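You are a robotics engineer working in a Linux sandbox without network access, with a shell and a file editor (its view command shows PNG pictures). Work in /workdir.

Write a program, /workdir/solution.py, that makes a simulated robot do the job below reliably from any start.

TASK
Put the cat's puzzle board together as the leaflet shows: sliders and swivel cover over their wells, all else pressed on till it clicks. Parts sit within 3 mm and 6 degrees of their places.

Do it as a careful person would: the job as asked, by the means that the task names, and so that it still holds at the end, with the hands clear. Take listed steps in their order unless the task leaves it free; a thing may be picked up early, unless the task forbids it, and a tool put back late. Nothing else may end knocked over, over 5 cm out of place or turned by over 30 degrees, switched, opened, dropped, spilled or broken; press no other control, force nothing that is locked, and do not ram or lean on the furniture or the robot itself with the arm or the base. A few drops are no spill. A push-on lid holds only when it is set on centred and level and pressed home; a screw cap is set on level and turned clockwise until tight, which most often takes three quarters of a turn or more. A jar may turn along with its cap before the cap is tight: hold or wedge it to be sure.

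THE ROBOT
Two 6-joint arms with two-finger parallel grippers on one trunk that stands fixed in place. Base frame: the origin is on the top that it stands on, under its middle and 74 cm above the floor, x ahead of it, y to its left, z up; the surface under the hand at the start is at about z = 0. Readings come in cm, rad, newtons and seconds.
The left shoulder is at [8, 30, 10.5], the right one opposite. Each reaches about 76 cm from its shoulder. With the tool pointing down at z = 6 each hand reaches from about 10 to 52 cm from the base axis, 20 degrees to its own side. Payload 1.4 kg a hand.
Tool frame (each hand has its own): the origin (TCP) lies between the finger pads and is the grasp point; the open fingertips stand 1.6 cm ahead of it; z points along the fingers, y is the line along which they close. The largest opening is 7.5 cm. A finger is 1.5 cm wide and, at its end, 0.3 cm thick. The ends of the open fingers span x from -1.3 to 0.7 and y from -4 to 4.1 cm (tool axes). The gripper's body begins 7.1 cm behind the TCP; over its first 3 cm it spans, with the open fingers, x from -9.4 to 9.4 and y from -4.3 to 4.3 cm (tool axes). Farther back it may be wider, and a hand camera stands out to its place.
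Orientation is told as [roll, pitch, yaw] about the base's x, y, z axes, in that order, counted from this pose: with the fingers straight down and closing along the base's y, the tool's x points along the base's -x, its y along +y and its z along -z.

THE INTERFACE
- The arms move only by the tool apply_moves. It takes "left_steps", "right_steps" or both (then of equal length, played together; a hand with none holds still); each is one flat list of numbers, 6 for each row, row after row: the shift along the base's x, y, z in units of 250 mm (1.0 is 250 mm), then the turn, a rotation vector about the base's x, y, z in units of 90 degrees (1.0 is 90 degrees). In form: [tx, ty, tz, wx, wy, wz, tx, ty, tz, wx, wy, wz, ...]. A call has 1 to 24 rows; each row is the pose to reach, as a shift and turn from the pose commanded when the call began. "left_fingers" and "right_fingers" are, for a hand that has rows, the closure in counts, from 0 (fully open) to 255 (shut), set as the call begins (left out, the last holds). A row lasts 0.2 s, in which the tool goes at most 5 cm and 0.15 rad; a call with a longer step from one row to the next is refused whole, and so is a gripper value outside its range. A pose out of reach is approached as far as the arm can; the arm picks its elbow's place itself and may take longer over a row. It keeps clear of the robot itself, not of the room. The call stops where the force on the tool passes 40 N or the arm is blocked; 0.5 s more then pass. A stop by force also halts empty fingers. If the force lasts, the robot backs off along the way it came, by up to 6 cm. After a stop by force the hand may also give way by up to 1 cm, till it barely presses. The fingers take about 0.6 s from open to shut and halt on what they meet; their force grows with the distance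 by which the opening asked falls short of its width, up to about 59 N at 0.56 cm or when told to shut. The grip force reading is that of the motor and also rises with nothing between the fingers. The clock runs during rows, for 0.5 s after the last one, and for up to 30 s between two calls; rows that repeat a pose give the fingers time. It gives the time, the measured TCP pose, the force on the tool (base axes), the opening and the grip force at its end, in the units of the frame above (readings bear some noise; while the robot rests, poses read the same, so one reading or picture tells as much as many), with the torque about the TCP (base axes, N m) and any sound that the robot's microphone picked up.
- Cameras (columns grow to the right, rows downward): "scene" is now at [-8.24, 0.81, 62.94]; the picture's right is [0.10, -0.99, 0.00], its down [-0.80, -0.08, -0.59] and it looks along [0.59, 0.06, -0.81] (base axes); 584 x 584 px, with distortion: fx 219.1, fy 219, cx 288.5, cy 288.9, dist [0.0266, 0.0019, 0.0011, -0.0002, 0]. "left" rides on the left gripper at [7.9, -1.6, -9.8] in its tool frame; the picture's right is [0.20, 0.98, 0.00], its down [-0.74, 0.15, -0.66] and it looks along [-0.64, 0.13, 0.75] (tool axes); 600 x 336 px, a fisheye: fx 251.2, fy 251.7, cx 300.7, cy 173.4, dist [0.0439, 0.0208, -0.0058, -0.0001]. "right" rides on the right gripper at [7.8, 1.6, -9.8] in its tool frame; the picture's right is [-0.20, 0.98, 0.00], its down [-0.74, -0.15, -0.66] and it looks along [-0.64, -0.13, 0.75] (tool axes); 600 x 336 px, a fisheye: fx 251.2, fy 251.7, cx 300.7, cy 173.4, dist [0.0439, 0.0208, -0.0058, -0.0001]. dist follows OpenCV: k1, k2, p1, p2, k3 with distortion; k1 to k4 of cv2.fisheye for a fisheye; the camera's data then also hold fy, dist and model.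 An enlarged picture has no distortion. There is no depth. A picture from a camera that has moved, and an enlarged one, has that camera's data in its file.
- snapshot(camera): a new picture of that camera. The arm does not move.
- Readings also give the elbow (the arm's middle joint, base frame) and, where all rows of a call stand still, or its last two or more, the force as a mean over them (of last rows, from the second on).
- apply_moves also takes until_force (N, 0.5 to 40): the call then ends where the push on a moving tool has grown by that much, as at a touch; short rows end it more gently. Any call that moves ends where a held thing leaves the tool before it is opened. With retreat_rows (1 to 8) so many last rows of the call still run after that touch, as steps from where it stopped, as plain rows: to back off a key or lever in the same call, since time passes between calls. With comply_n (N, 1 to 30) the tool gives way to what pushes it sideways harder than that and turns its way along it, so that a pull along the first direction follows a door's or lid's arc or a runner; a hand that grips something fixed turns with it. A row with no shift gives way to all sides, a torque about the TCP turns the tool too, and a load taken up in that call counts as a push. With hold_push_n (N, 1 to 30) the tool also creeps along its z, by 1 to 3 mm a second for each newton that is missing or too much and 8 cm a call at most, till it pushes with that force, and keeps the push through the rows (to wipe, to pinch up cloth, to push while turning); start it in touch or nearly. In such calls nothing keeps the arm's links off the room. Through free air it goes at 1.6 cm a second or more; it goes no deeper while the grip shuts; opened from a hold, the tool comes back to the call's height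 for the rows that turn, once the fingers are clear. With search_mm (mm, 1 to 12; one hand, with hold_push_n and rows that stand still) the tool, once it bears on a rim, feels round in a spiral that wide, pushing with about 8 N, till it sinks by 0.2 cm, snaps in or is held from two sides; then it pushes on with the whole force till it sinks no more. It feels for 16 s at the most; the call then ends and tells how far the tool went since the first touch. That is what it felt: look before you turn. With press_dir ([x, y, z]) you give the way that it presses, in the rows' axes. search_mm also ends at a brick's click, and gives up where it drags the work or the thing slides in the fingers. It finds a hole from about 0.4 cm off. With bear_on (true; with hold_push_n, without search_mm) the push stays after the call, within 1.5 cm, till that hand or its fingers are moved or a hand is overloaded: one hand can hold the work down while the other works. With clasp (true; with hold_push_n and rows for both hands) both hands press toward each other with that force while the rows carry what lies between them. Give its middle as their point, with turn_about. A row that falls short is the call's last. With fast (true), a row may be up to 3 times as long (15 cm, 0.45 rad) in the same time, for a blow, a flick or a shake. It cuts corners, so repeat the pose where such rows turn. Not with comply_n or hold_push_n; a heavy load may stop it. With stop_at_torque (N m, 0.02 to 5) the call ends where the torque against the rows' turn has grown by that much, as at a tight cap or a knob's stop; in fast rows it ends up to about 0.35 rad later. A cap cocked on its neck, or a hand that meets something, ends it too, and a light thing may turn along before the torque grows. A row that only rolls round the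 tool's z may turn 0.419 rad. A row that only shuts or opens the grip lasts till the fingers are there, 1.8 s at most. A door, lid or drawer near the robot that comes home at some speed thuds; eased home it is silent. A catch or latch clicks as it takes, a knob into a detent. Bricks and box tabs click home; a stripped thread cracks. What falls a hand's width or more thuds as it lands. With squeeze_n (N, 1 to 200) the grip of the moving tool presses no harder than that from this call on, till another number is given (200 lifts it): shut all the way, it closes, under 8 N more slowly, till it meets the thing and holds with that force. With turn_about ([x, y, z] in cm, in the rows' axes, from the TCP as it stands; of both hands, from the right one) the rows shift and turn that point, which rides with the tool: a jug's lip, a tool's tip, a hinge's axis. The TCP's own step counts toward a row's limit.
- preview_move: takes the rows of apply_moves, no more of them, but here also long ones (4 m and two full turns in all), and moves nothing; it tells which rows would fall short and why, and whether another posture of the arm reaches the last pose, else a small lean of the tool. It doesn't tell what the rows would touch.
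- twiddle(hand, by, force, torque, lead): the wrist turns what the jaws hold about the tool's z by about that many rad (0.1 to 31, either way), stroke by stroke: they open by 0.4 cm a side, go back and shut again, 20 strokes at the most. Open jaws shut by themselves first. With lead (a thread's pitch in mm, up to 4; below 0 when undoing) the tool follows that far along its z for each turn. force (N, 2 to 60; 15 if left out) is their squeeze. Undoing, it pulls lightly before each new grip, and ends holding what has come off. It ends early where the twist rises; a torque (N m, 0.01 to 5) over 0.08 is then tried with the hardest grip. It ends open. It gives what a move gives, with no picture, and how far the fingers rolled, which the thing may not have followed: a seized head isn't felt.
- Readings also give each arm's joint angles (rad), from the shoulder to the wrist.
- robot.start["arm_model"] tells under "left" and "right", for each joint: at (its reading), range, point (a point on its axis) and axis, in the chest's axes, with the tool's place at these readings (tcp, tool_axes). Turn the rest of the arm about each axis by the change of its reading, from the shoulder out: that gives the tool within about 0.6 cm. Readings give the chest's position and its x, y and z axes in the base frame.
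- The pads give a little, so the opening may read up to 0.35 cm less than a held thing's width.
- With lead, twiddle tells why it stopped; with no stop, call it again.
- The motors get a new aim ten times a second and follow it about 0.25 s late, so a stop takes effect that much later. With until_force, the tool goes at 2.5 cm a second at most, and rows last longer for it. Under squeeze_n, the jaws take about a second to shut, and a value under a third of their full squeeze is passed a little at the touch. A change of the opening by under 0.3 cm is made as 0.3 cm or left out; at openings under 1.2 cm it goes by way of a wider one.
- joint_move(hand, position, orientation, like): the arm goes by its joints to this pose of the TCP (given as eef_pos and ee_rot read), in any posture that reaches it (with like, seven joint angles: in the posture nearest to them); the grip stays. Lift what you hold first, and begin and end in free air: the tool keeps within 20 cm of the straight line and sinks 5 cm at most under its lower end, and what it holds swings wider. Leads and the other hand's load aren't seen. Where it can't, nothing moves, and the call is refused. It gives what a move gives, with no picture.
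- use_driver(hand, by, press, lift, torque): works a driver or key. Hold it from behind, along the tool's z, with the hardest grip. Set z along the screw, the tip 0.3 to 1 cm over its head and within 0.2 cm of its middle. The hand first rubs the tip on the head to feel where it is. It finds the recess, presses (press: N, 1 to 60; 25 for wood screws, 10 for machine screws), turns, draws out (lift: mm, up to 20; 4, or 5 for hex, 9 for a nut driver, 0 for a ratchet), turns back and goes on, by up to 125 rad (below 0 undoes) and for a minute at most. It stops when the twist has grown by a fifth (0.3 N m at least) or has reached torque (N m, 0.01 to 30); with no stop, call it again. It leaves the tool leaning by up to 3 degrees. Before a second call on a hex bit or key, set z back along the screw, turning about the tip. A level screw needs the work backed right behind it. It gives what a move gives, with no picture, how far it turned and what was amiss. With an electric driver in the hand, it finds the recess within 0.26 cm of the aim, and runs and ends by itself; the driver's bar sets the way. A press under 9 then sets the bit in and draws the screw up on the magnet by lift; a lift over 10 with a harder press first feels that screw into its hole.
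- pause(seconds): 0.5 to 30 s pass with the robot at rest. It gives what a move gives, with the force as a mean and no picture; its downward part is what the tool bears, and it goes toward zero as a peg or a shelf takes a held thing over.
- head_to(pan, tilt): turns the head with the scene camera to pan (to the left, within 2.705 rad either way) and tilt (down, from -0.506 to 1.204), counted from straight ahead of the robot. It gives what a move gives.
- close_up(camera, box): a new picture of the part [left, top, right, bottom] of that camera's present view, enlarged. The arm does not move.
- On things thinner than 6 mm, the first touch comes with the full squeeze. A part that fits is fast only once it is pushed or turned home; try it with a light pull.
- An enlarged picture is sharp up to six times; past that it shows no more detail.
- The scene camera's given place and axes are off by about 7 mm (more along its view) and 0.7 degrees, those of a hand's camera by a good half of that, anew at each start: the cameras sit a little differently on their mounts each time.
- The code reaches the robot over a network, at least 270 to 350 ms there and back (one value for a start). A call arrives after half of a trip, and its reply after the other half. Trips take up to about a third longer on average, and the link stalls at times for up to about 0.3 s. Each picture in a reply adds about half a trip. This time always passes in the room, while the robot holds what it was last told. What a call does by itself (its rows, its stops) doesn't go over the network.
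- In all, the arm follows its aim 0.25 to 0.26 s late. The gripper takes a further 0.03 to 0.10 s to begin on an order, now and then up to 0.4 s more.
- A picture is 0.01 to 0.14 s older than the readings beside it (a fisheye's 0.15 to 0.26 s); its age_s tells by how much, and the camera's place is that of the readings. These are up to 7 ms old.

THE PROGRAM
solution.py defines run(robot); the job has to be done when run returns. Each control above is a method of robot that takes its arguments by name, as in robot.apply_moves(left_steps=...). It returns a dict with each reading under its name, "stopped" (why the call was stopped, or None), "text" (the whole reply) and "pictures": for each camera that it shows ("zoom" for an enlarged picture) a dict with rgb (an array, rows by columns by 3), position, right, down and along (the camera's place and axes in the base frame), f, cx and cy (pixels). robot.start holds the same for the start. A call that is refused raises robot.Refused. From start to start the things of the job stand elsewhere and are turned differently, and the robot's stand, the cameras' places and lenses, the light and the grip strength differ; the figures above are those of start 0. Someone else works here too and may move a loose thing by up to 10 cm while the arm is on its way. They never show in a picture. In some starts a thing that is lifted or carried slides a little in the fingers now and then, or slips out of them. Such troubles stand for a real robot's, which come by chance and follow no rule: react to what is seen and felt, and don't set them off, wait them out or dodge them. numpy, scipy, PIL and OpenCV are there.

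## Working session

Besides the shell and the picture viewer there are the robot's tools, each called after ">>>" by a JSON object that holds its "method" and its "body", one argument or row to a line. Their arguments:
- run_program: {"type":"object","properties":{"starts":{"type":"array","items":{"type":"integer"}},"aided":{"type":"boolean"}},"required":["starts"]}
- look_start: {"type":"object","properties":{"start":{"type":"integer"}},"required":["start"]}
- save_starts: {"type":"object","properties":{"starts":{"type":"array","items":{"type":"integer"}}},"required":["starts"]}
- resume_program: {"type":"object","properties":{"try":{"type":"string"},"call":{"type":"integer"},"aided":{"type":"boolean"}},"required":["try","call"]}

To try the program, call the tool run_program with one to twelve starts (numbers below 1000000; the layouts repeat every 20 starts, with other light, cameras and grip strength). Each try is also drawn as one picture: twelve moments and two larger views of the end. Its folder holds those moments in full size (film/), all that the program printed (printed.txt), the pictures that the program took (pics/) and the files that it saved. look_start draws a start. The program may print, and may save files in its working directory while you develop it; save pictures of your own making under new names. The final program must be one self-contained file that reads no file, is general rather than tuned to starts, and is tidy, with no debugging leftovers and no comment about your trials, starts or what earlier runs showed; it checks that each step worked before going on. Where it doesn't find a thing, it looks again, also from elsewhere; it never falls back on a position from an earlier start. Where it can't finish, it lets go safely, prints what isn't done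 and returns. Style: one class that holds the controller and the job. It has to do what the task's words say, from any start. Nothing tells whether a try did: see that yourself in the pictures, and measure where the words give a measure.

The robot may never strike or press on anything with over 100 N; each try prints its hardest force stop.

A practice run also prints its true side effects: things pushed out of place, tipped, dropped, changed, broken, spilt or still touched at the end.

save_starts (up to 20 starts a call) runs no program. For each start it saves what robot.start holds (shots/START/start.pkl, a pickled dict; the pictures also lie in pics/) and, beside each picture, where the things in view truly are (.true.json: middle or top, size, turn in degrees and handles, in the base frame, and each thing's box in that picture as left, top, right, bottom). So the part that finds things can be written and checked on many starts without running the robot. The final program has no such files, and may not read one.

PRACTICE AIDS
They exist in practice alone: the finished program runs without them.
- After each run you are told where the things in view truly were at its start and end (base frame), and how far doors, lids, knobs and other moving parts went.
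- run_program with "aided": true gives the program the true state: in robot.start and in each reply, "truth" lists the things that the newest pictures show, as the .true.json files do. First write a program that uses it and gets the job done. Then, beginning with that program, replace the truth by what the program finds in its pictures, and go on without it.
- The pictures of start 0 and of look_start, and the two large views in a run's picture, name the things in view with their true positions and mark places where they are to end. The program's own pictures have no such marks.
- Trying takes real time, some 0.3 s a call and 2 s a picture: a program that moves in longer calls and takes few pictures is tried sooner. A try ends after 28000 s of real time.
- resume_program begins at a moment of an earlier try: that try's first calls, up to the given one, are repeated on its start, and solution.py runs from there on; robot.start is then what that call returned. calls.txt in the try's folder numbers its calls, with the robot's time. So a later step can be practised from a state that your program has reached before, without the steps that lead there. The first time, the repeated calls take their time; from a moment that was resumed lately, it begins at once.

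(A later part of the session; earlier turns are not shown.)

View /workdir/v/b.png

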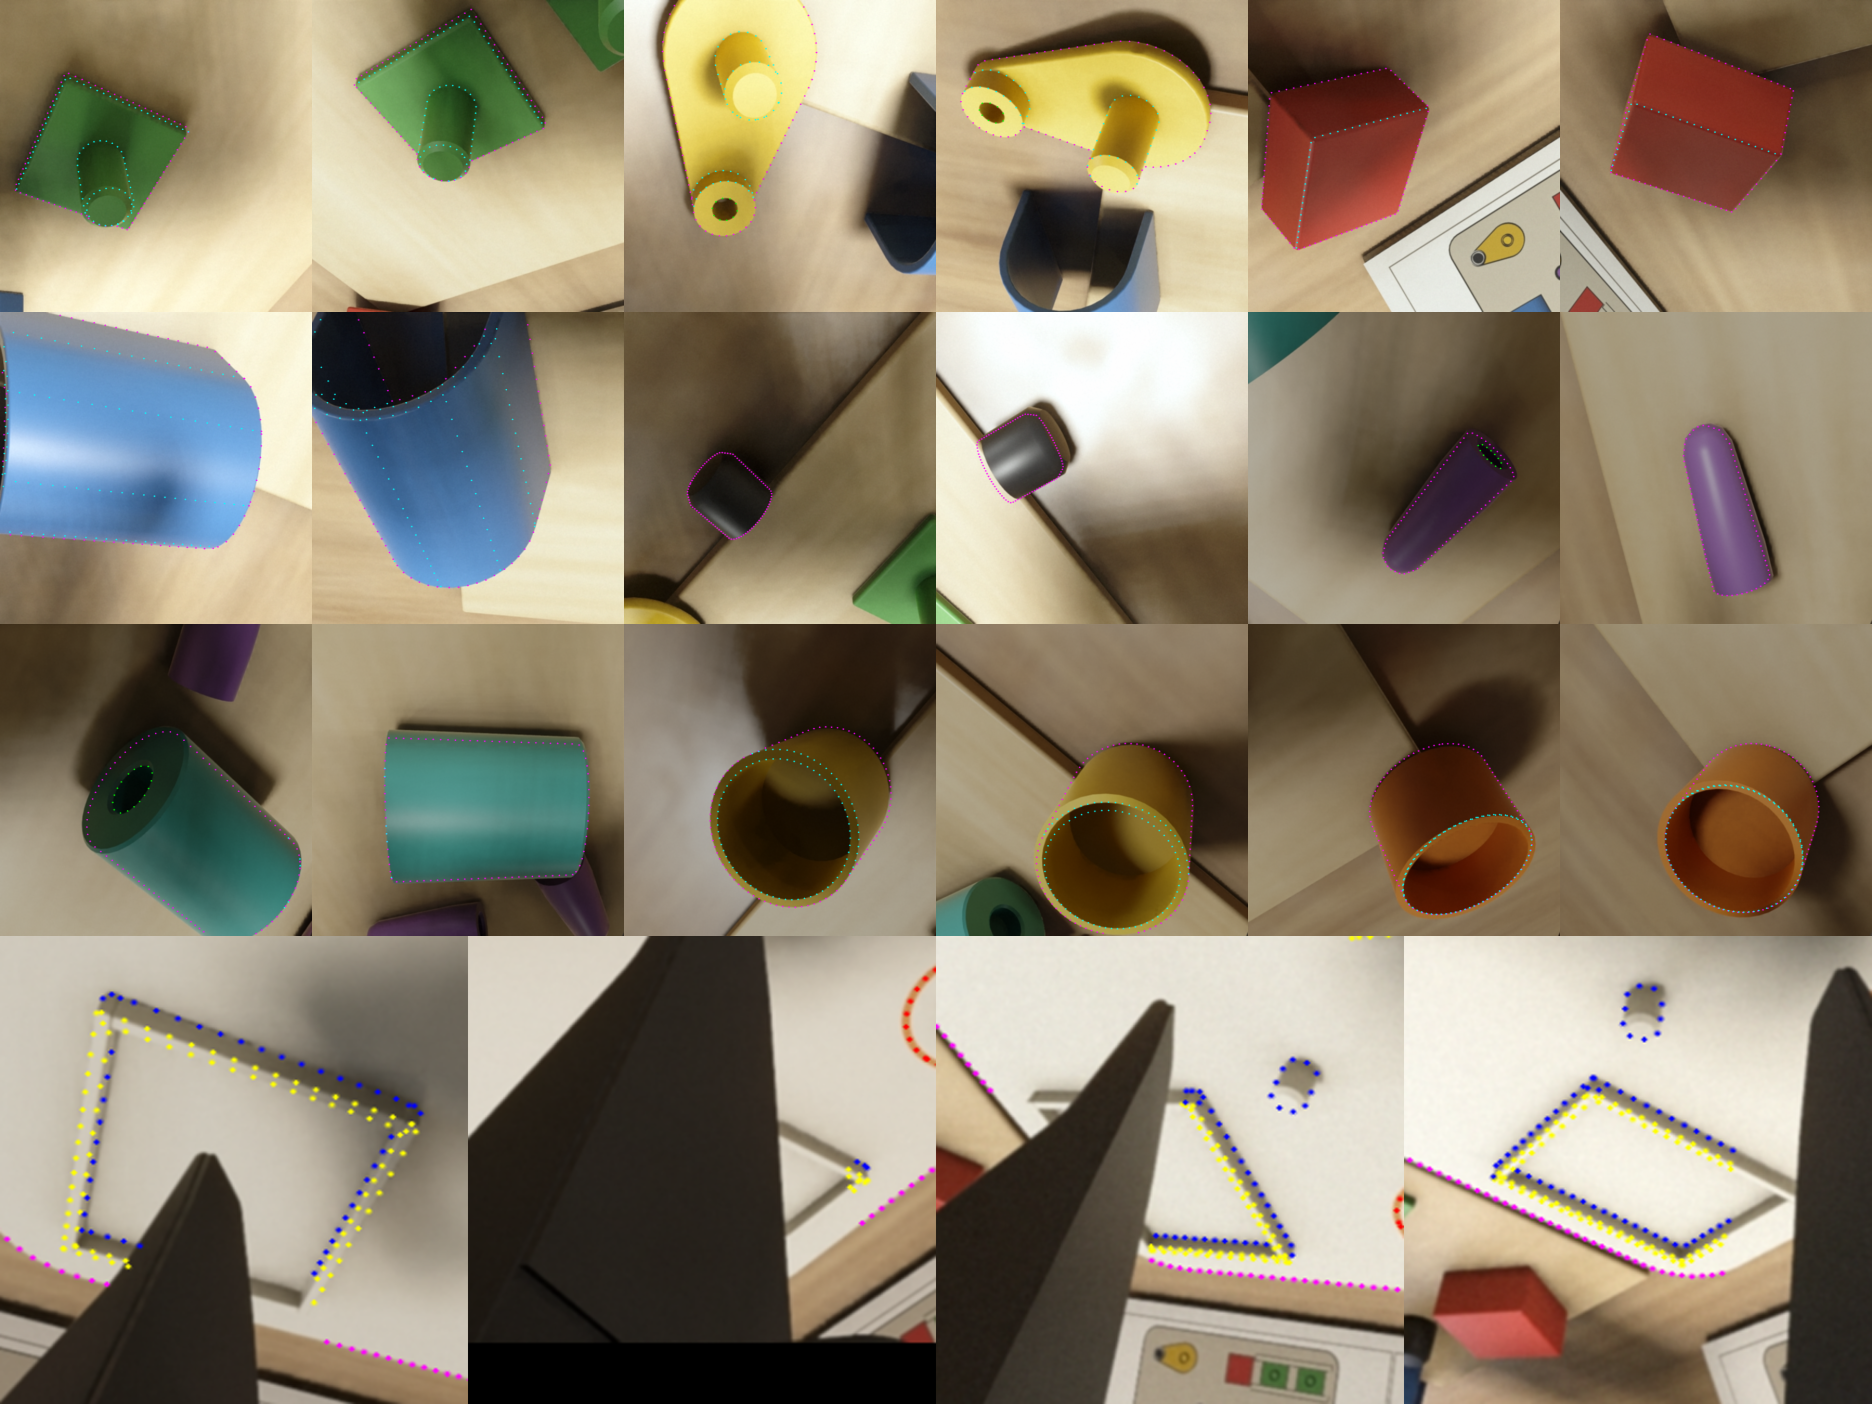

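```bash
cd /workdir && ls -la && wc -l src/*.py *.py
```

```text
total 192720
drwxr-xr-x  8 agent agent      4096 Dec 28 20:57 .
drwxr-xr-x 22 root  root       4096 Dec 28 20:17 ..
-rw-r--r--  1 agent agent       592 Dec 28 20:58 PB.pkl
-rw-r--r--  1 agent agent      1410 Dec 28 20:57 SH.pkl
-rw-r--r--  1 agent agent 197199929 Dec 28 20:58 V6.pkl
-rw-r--r--  1 agent agent       682 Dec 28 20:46 ba0.py
-rw-r--r--  1 agent agent      6880 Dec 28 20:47 ba1.pkl
-rw-r--r--  1 agent agent      5302 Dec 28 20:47 ba1.py
-rw-r--r--  1 agent agent       688 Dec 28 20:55 ba2.py
-rw-r--r--  1 agent agent      2277 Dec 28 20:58 ba3.py
-rw-r--r--  1 agent agent      1639 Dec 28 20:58 ba4.py
-rw-r--r--  1 agent agent      2088 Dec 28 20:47 cal0.py
-rw-r--r--  1 agent agent      6341 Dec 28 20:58 dims.py
-rw-r--r--  1 agent agent      1058 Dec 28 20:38 e1.py
-rw-r--r--  1 agent agent       955 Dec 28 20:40 e2.py
-rw-r--r--  1 agent agent       880 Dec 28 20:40 e3.py
-rw-r--r--  1 agent agent      1616 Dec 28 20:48 e4.py
-rw-r--r--  1 agent agent      1657 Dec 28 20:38 exp_head.py
-rw-r--r--  1 agent agent      2036 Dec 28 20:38 kin.py
-rw-r--r--  1 agent agent       651 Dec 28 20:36 mont.py
drwxr-xr-x  2 agent agent      4096 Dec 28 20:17 pics
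drwxr-xr-x  7 agent agent      4096 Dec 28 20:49 runs
drwxr-xr-x 22 agent agent      4096 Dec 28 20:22 shots
-rw-r--r--  1 agent agent      5309 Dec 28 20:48 solution.py
drwxr-xr-x  2 agent agent      4096 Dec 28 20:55 src
drwxr-xr-x  3 agent agent      4096 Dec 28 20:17 start0
-rw-r--r--  1 agent agent       617 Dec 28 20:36 survey.py
-rw-r--r--  1 agent agent       402 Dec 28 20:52 t1.py
drwxr-xr-x  2 agent agent      4096 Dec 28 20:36 v
-rw-r--r--  1 agent agent      1962 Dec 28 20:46 vis0.py
  180 src/a_geom.py
  182 src/c_vis.py
   15 ba0.py
   83 ba1.py
   14 ba2.py
   38 ba3.py
   29 ba4.py
   37 cal0.py
   78 dims.py
   19 e1.py
   15 e2.py
   17 e3.py
   30 e4.py
   28 exp_head.py
   42 kin.py
   12 mont.py
  100 solution.py
   11 survey.py
   10 t1.py
   36 vis0.py
  976 total
```

```bash
cd /workdir && cat src/a_geom.py src/c_vis.py
```

```text
"""Puts the cat's puzzle board together, in the order of its leaflet.

Every part, the base and the fingers have a small solid model, which is fitted to the edges in
the pictures. The base doubles as a calibration target for the arms and the cameras.
Lengths are in cm, poses are 4 x 4 matrices, and a twist is [shift, rotation vector].
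"""
from types import SimpleNamespace as Record

import cv2
import numpy as np
from scipy.optimize import least_squares
from scipy.spatial import ConvexHull
from scipy.spatial.transform import Rotation

# ---------------------------------------------------------------- poses

X, Y, Z = np.eye(3)
DOWN = np.diag([-1.0, 1.0, -1.0])
DEG = np.pi / 180


def unit(v):
    return v / (np.linalg.norm(v, axis=-1, keepdims=True) + 1e-12)


def turn(vector):
    return Rotation.from_rotvec(vector).as_matrix()


def turn_of(R):
    return Rotation.from_matrix(R).as_rotvec()


def pose(R=np.eye(3), p=(0, 0, 0)):
    R, p = np.asarray(R, float), np.asarray(p, float)
    T = np.zeros(np.broadcast_shapes(R.shape[:-2], p.shape[:-1]) + (4, 4))
    T[..., :3, :3], T[..., :3, 3], T[..., 3, 3] = R, p, 1
    return T


def shift(p):
    return pose(p=p)


def inv(T):
    return np.linalg.inv(T)


def apply(T, points):
    return np.asarray(points, float) @ np.swapaxes(T[..., :3, :3], -1, -2) + T[..., None, :3, 3]


def moved(T, twist):
    """T shifted and turned about its own origin, along the outer frame's axes."""
    twist = np.asarray(twist, float)
    return pose(turn(twist[..., 3:]) @ T[..., :3, :3], T[..., :3, 3] + twist[..., :3])


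def twist_to(A, B):
    return np.concatenate([B[..., :3, 3] - A[..., :3, 3],
                           turn_of(B[..., :3, :3] @ np.swapaxes(A[..., :3, :3], -1, -2))], -1)


def angle(a, b):
    return np.arccos(np.clip(unit(a) @ unit(b), -1, 1))


def swing(a, b):
    """The least rotation that takes direction a to direction b."""
    return turn(unit(np.cross(a, b)) * angle(a, b))


def spread(shifts, degrees):
    return np.diag(np.r_[np.ones(3) * shifts, np.ones(3) * np.asarray(degrees) * DEG] ** 2)


def recast(R, cov):
    """A twist's covariance along other axes."""
    both = np.kron(np.eye(2), R)
    return both @ cov @ both.T


# ---------------------------------------------------------------- solid models

# Kinds of edge. Firm: the outline, a printed ring, a dark hole. Faint: a step in the shading that
# is darker inside, lighter inside, or either.
RIM, RING, HOLE, DARK, LIGHT, CREASE = range(6)


def circle(radius, z=0.0, at=(0, 0), n=32):
    a = np.arange(n) * 2 * np.pi / n
    return np.c_[at[0] + radius * np.cos(a), at[1] + radius * np.sin(a), np.full(n, z)]


def lathe(profile, at=(0, 0), n=32):
    return np.vstack([circle(r, z, at, n) for r, z in profile])


def oblong(x0, x1, y0, y1, z):
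    return np.array([[x0, y0, z], [x1, y0, z], [x1, y1, z], [x0, y1, z]], float)


def box(x0, x1, y0, y1, z0, z1):
    return np.vstack([oblong(x0, x1, y0, y1, z0), oblong(x0, x1, y0, y1, z1)])


def solid(pieces, loops=(), colour=None, seam=None, floor=-np.inf):
    """A union of convex pieces (point clouds), with closed lines (points, kind) drawn on it.

    seam is the kind of edge that one piece makes before another; edges under floor lie in shadow.
    """
    clouds = list(pieces) + [points for points, _ in loops]
    ends = np.cumsum([len(c) for c in clouds])
    spans = [np.arange(e - len(c), e) for e, c in zip(ends, clouds)]
    points = np.vstack(clouds)
    middle = (points.min(0) + points.max(0)) / 2
    return Record(points=points, middle=middle, colour=colour, seam=seam, floor=floor, pieces=spans[:len(pieces)],
                  radius=np.linalg.norm(points - middle, axis=1).max(),
                  planes=[np.unique(ConvexHull(p).equations.round(4), axis=0) for p in pieces],
                  loops=[(span, kind) for span, (_, kind) in zip(spans[len(pieces):], loops)])


def blocked(shape, eye, points, grow=0.0):
    """Which of the sight lines from the eye to the points pass through the solid."""
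    rays = points - eye
    hit = np.zeros(len(points), bool)
    for span, planes in zip(shape.pieces, shape.planes):
        cloud = shape.points[span]
        centre = cloud.mean(0)
        reach = np.linalg.norm(cloud - centre, axis=1).max() + 2 * abs(grow)
        near = np.flatnonzero(~hit & (np.linalg.norm(np.cross(unit(rays), centre - eye), axis=1) < reach))
        rate = rays[near] @ planes[:, :3].T
        cross = (grow - planes[:, :3] @ eye - planes[:, 3]) / np.where(rate == 0, 1e-12, rate)
        enter = np.where(rate < 0, cross, 0).max(1, initial=0)
        hit[near] = enter < np.where(rate >= 0, cross, 1).min(1, initial=1)
    return hit


def distance(shape, points):
    """How far the points are outside the solid (a little less than that off its corners)."""
    return np.min([(points @ p[:, :3].T + p[:, 3]).max(-1) for p in shape.planes], axis=0)


def contour(shape, eye, step):
    """Points on the edges that are seen from the eye, about a step apart."""
    V, segments = shape.points, []
    for span, planes in zip(shape.pieces, shape.planes):
        normal = planes[np.argmax(planes[:, :3] @ eye + planes[:, 3]), :3]
        side = unit(np.cross(normal, [0.53, 0.71, 0.46]))
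        local = (V[span] - eye) @ np.c_[side, np.cross(normal, side), -normal]
        hull = span[cv2.convexHull(np.float32(local[:, :2] / local[:, 2:]), returnPoints=False).ravel()]
        segments.append((hull, RIM, V[span].mean(0)))
    segments = [(span, kind, V[span].mean(0)) for span, kind in shape.loops] + segments
    i = np.concatenate([s for s, _, _ in segments])
    j = np.concatenate([np.roll(s, -1) for s, _, _ in segments])
    kind = np.concatenate([np.full(len(s), k) for s, k, _ in segments])
    inner = np.vstack([np.tile(c, (len(s), 1)) for s, _, c in segments])
    once = np.sort(np.unique(((V[i] + V[j]) * 50).round(), axis=0, return_index=True)[1])
    i, j, kind, inner = i[once], j[once], kind[once], inner[once]
    length = np.linalg.norm(np.cross(V[j] - V[i], unit(V[i] - eye)), axis=1) + 1e-9
    run = np.cumsum(length)
    marks = np.arange(step / 2, run[-1], step)
    k = np.searchsorted(run, marks)
    i, j, kind, back = i[k], j[k], kind[k], ((run[k] - marks) / length[k])[:, None]
    P = V[i] * back + V[j] * (1 - back)
    out = unit(np.cross(P - eye, V[j] - V[i]))
    out *= np.where(np.sum(out * (P - inner[k]), 1) < 0, -1, 1)[:, None]
    backed = [blocked(shape, eye, eye + 3 * (P + side * out - eye)) for side in (0.04, -0.04)]
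    out[backed[0] & ~backed[1]] *= -1
    seen = ~blocked(shape, eye, P - 0.05 * unit(P - eye), -0.015) & (P[:, 2] > shape.floor)
    seams = (kind == RIM) & backed[0] & backed[1]
    kind[backed[0] != backed[1]] = RIM
    if shape.seam is None:
        seen &= ~seams
    else:
        kind[seams] = shape.seam
    return Record(P=P[seen], out=out[seen], along=unit(V[j] - V[i])[seen], kind=kind[seen],
                  source=(i[seen], j[seen], back[seen]))


# ---------------------------------------------------------------- pictures

HUES = {"green": (108, 30), "teal": (172, 22), "blue": (217, 20), "purple": (285, 35),
        "red": (4, 11), "orange": (25, 9), "yellow": (50, 11)}


def likeness(rgb, colour):
    """How strongly white-balanced pixels show a colour; about 1 on a part of that colour."""
    rgb = np.asarray(rgb, np.float32) + 4
    r, g, b = rgb[..., 0], rgb[..., 1], rgb[..., 2]
    if colour == "white":
        return 1 - 2.5 * np.abs(np.log(r / b))
    if colour == "black":
        return 0.8 * np.log(150 / (r + 2 * np.maximum(r - b, 0) + np.abs(g - r)))
    if colour == "wood":
        return 8 * np.log(g / r) + 0.5 * np.log(g / 100) + 1.5
    centre, width = HUES[colour]
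    hue = np.arctan2(np.sqrt(3) * (g - b), 2 * r - g - b) / DEG
    off = np.abs((hue - centre + 180) % 360 - 180) / width
    fullness = np.log(rgb.max(-1) / rgb.min(-1))
    if colour in ("red", "orange", "yellow"):
        fullness = np.maximum(fullness - 0.2, 0) * 0.55
    return np.minimum(2 * fullness, 2.0) * np.exp(-0.7 * off ** 4)


def project(view, C):
    """Pixels of points given in the camera's frame."""
    if view.model == "fisheye":
        r = np.hypot(C[..., 0], C[..., 1]) + 1e-9
        t = np.arctan2(r, C[..., 2])
        xy = C[..., :2] * (t * np.polyval([*view.dist[::-1], 1], np.minimum(t, 1.6) ** 2) / r)[..., None]
    else:
        xy = C[..., :2] / np.maximum(C[..., 2:], 0.1)
        if view.model:
            k1, k2, p1, p2, k3 = view.dist
            x, y = xy[..., 0], xy[..., 1]
            r = x * x + y * y
            gain = 1 + r * (k1 + r * (k2 + r * k3))
            xy = np.stack([x * gain + 2 * p1 * x * y + p2 * (r + 2 * x * x),
                           y * gain + 2 * p2 * x * y + p1 * (r + 2 * y * y)], -1)
    return xy * view.f + view.centre


def pixels(view, points):
    return project(view, apply(inv(view.T), points))


def sample(image, uv):
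    flat = np.float32(uv).reshape(-1, 2)
    grid = np.resize(flat, (-(-len(flat) // 1024) or 1, 1024, 2))
    values = cv2.remap(image, grid, None, cv2.INTER_LINEAR, borderMode=cv2.BORDER_REPLICATE)
    return values.reshape(-1, *image.shape[2:])[:len(flat)].reshape(uv.shape[:-1] + image.shape[2:])


def in_sight(view, points, others, border=4):
    """Which points lie in the picture, with none of the others (solid, pose, margin) before them."""
    C = apply(inv(view.T), points)
    uv = project(view, C)
    ok = (uv > border).all(1) & (uv < np.array(view.image.shape[1::-1]) - 1 - border).all(1)
    ok &= C[:, 2] > 0.45 * np.linalg.norm(C, axis=1)
    for shape, T, margin in others:
        back = inv(T)
        ok[ok] = ~blocked(shape, (back @ view.T)[:3, 3], apply(back, points[ok]), margin)
    return ok


def trace(view, shape, T, others, count):
    """The edges of a solid as the view shows them: pixels, normals and rates of change with the pose."""
    eye = (inv(T) @ view.T)[:3, 3]
    edge = contour(shape, eye, min(12 * shape.radius / count, 0.45))
    W = apply(T, edge.P)
    ok = in_sight(view, W, others)
    W, R = W[ok], T[:3, :3]
    uv = pixels(view, W)
    rate = np.stack([pixels(view, W + 0.01 * axis) - uv for axis in np.eye(3)], -1) / 0.01
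    along = unit(np.einsum("nij,nj->ni", rate, edge.along[ok] @ R.T))
    out = np.einsum("nij,nj->ni", rate, edge.out[ok] @ R.T)
    normal = along[:, ::-1] * [1, -1]
    scale = np.sum(normal * out, 1)
    return Record(P=edge.P[ok], kind=edge.kind[ok], uv=uv, along=along, scale=np.abs(scale),
                  normal=normal * np.sign(scale)[:, None], share=ok.mean() if len(ok) else 0.0,
                  rate=np.concatenate([rate, np.cross((W - T[:3, 3])[:, None], rate)], -1),
                  source=[s[ok] for s in edge.source])


def find_edges(view, edge, colour, reach):
    """For each traced point, the offset along its normal (pixels) and the strength of the edge there."""
    steps = np.arange(-int(2 * reach.max()) - 8, int(2 * reach.max()) + 9) / 2
    line = edge.uv[:, None] + steps[:, None] * edge.normal[:, None]
    rgb = sum(sample(view.image, line + k * edge.along[:, None]) for k in (-1, 0, 1)) / 3

    def beside(a, n):
        return np.roll(a, -n, 1), np.roll(a, n, 1)

    level = rgb.mean(2) + 12
    outer, inner = beside(rgb, 1)
    slope = np.linalg.norm(outer - inner, axis=2)
    strength = np.tanh(4 * slope / level)
    outer, inner = beside(likeness(rgb, colour), 4)
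    rim = np.tanh(3 * (inner - outer)) * np.clip(3 * inner, 0, 1) * np.tanh(12 * slope / level)
    outer, inner = beside(level, 3)
    dark = strength * np.tanh(8 * (outer / inner - 1))
    ink = np.minimum(rgb[..., 0], rgb[..., 2])
    half = int(np.clip(0.2 * np.median(edge.scale), 3, 7))
    outer, inner = beside(ink, half)
    valley = outer + inner - 2 * ink
    ring = np.tanh(8 * (np.minimum(outer, inner) - ink) / level)
    kind = edge.kind[:, None]
    peak = np.where(kind == RING, valley, slope)
    score = np.choose(kind, [rim, ring, dark, dark, -dark, strength])
    after, before = beside(peak, 1)
    score = score * ((peak >= after) & (peak >= before) & (np.abs(steps) <= reach[:, None]))
    best = np.arange(len(score)), np.argmax(score * np.exp(-0.7 * (steps / reach[:, None]) ** 2), 1)
    bend = np.minimum(before[best] - 2 * peak[best] + after[best], -1e-6)
    return steps[best[1]] + np.clip((before[best] - after[best]) / bend / 4, -0.3, 0.3), score[best]


def rough_fit(view, shape, T, cov, others, rounds=5):
    """A random search, narrowed round by round, for the pose whose outline has the right colours."""
    rng = np.random.default_rng(0)
    like = np.clip(likeness(view.image, shape.colour), -0.5, 1)
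    grey = np.log(view.image.mean(2) + 10)
    ink = np.log(view.image.max(2) + 10) - np.log(view.image.min(2) + 10)
    ink = np.clip(8 * (ink - cv2.blur(ink, (13, 13))), 0, 1) * (grey > 4.2)
    start, wide = T, np.linalg.inv(cov)
    for _ in range(rounds):
        edge = trace(view, shape, T, others, 90)
        use = edge.kind <= HOLE
        if use.sum() < 8:
            break
        kind, normal = edge.kind[use], edge.normal[use]
        tries = rng.multivariate_normal(np.zeros(6), cov, 700)
        slide = np.einsum("nij,kj->kni", edge.rate[use], tries)
        gap = np.clip(0.5 * slide.std(0).mean(), 1.5, np.clip(0.5 * np.median(edge.scale), 2, 30))
        uv = edge.uv[use] + slide
        score = np.zeros(uv.shape[:2])
        for which, image, gain in ((RIM, like, 2), (HOLE, -grey, 4)):
            soft, k = cv2.GaussianBlur(image, (0, 0), gap / 2), kind == which
            score[:, k] = np.tanh(gain * (sample(soft, uv[:, k] - gap * normal[k])
                                          - sample(soft, uv[:, k] + gap * normal[k])))
        score[:, kind == RING] = 4 * sample(cv2.GaussianBlur(ink, (0, 0), gap / 2), uv[:, kind == RING])
        off = tries + twist_to(start, T)
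        total = score.mean(1) - 0.004 * np.einsum("ki,ij,kj->k", off, wide, off)
        best = tries[np.argsort(-total)[:35]]
        T, cov = moved(T, best.mean(0)), 1.3 * np.cov(best.T) + 0.03 * cov
    return T


def fit(view, shape, prior, cov, others=(), start=None, reach=0.4, count=200):
    """Fits a solid's pose to the view's edges, given a prior pose and its covariance.

    The result holds the pose T, its covariance, the information that the picture alone gave,
    the part of the visible outline that matches (match) and the part that is in sight (share).
    """
    T = prior if start is None else start
    held = np.linalg.inv(cov)
    result = Record(T=T, cov=cov, info=np.zeros((6, 6)), match=0.0, share=0.0)
    for stage, narrow in enumerate((1, 0.7, 0.45, 0.3, 0.2, 0.12, 0.12)):
        edge = trace(view, shape, T, others, count)
        firm = edge.kind <= HOLE
        if firm.sum() < 8:
            return result
        window = np.clip(reach * narrow * edge.scale, 2.0, 45)
        window[~firm] = np.minimum(window, np.maximum(1.5, 0.1 * edge.scale))[~firm]
        offset, strength = find_edges(view, edge, shape.colour, window)
        weight = strength * (strength > 0.15) * np.where(firm, 1, 0.5 * (stage > 1))
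        noise = np.hypot(0.3, 0.012 * edge.scale)
        weight *= min(1, 10 * shape.radius / firm.sum()) / noise ** 2
        J = np.einsum("ni,nij->nj", edge.normal, edge.rate)
        off, step = twist_to(prior, T), np.zeros(6)
        for _ in range(6):
            miss = offset - J @ step
            w = weight / (1 + (miss / np.maximum(1.5 * noise, 0.25 * window)) ** 2) ** 2
            info = J.T @ (J * w[:, None])
            step = np.linalg.solve(info + held, J.T @ (w * offset) - held @ off)
        T = moved(T, step)
        good = (np.abs(offset - J @ step) < 3 * noise) * np.clip(strength / 0.3, 0, 1)
        result = Record(T=T, cov=np.linalg.inv(info + held), info=info, share=edge.share,
                        match=good[firm].mean(), creases=good[~firm].sum() / max(len(good), 1))
    return result
```

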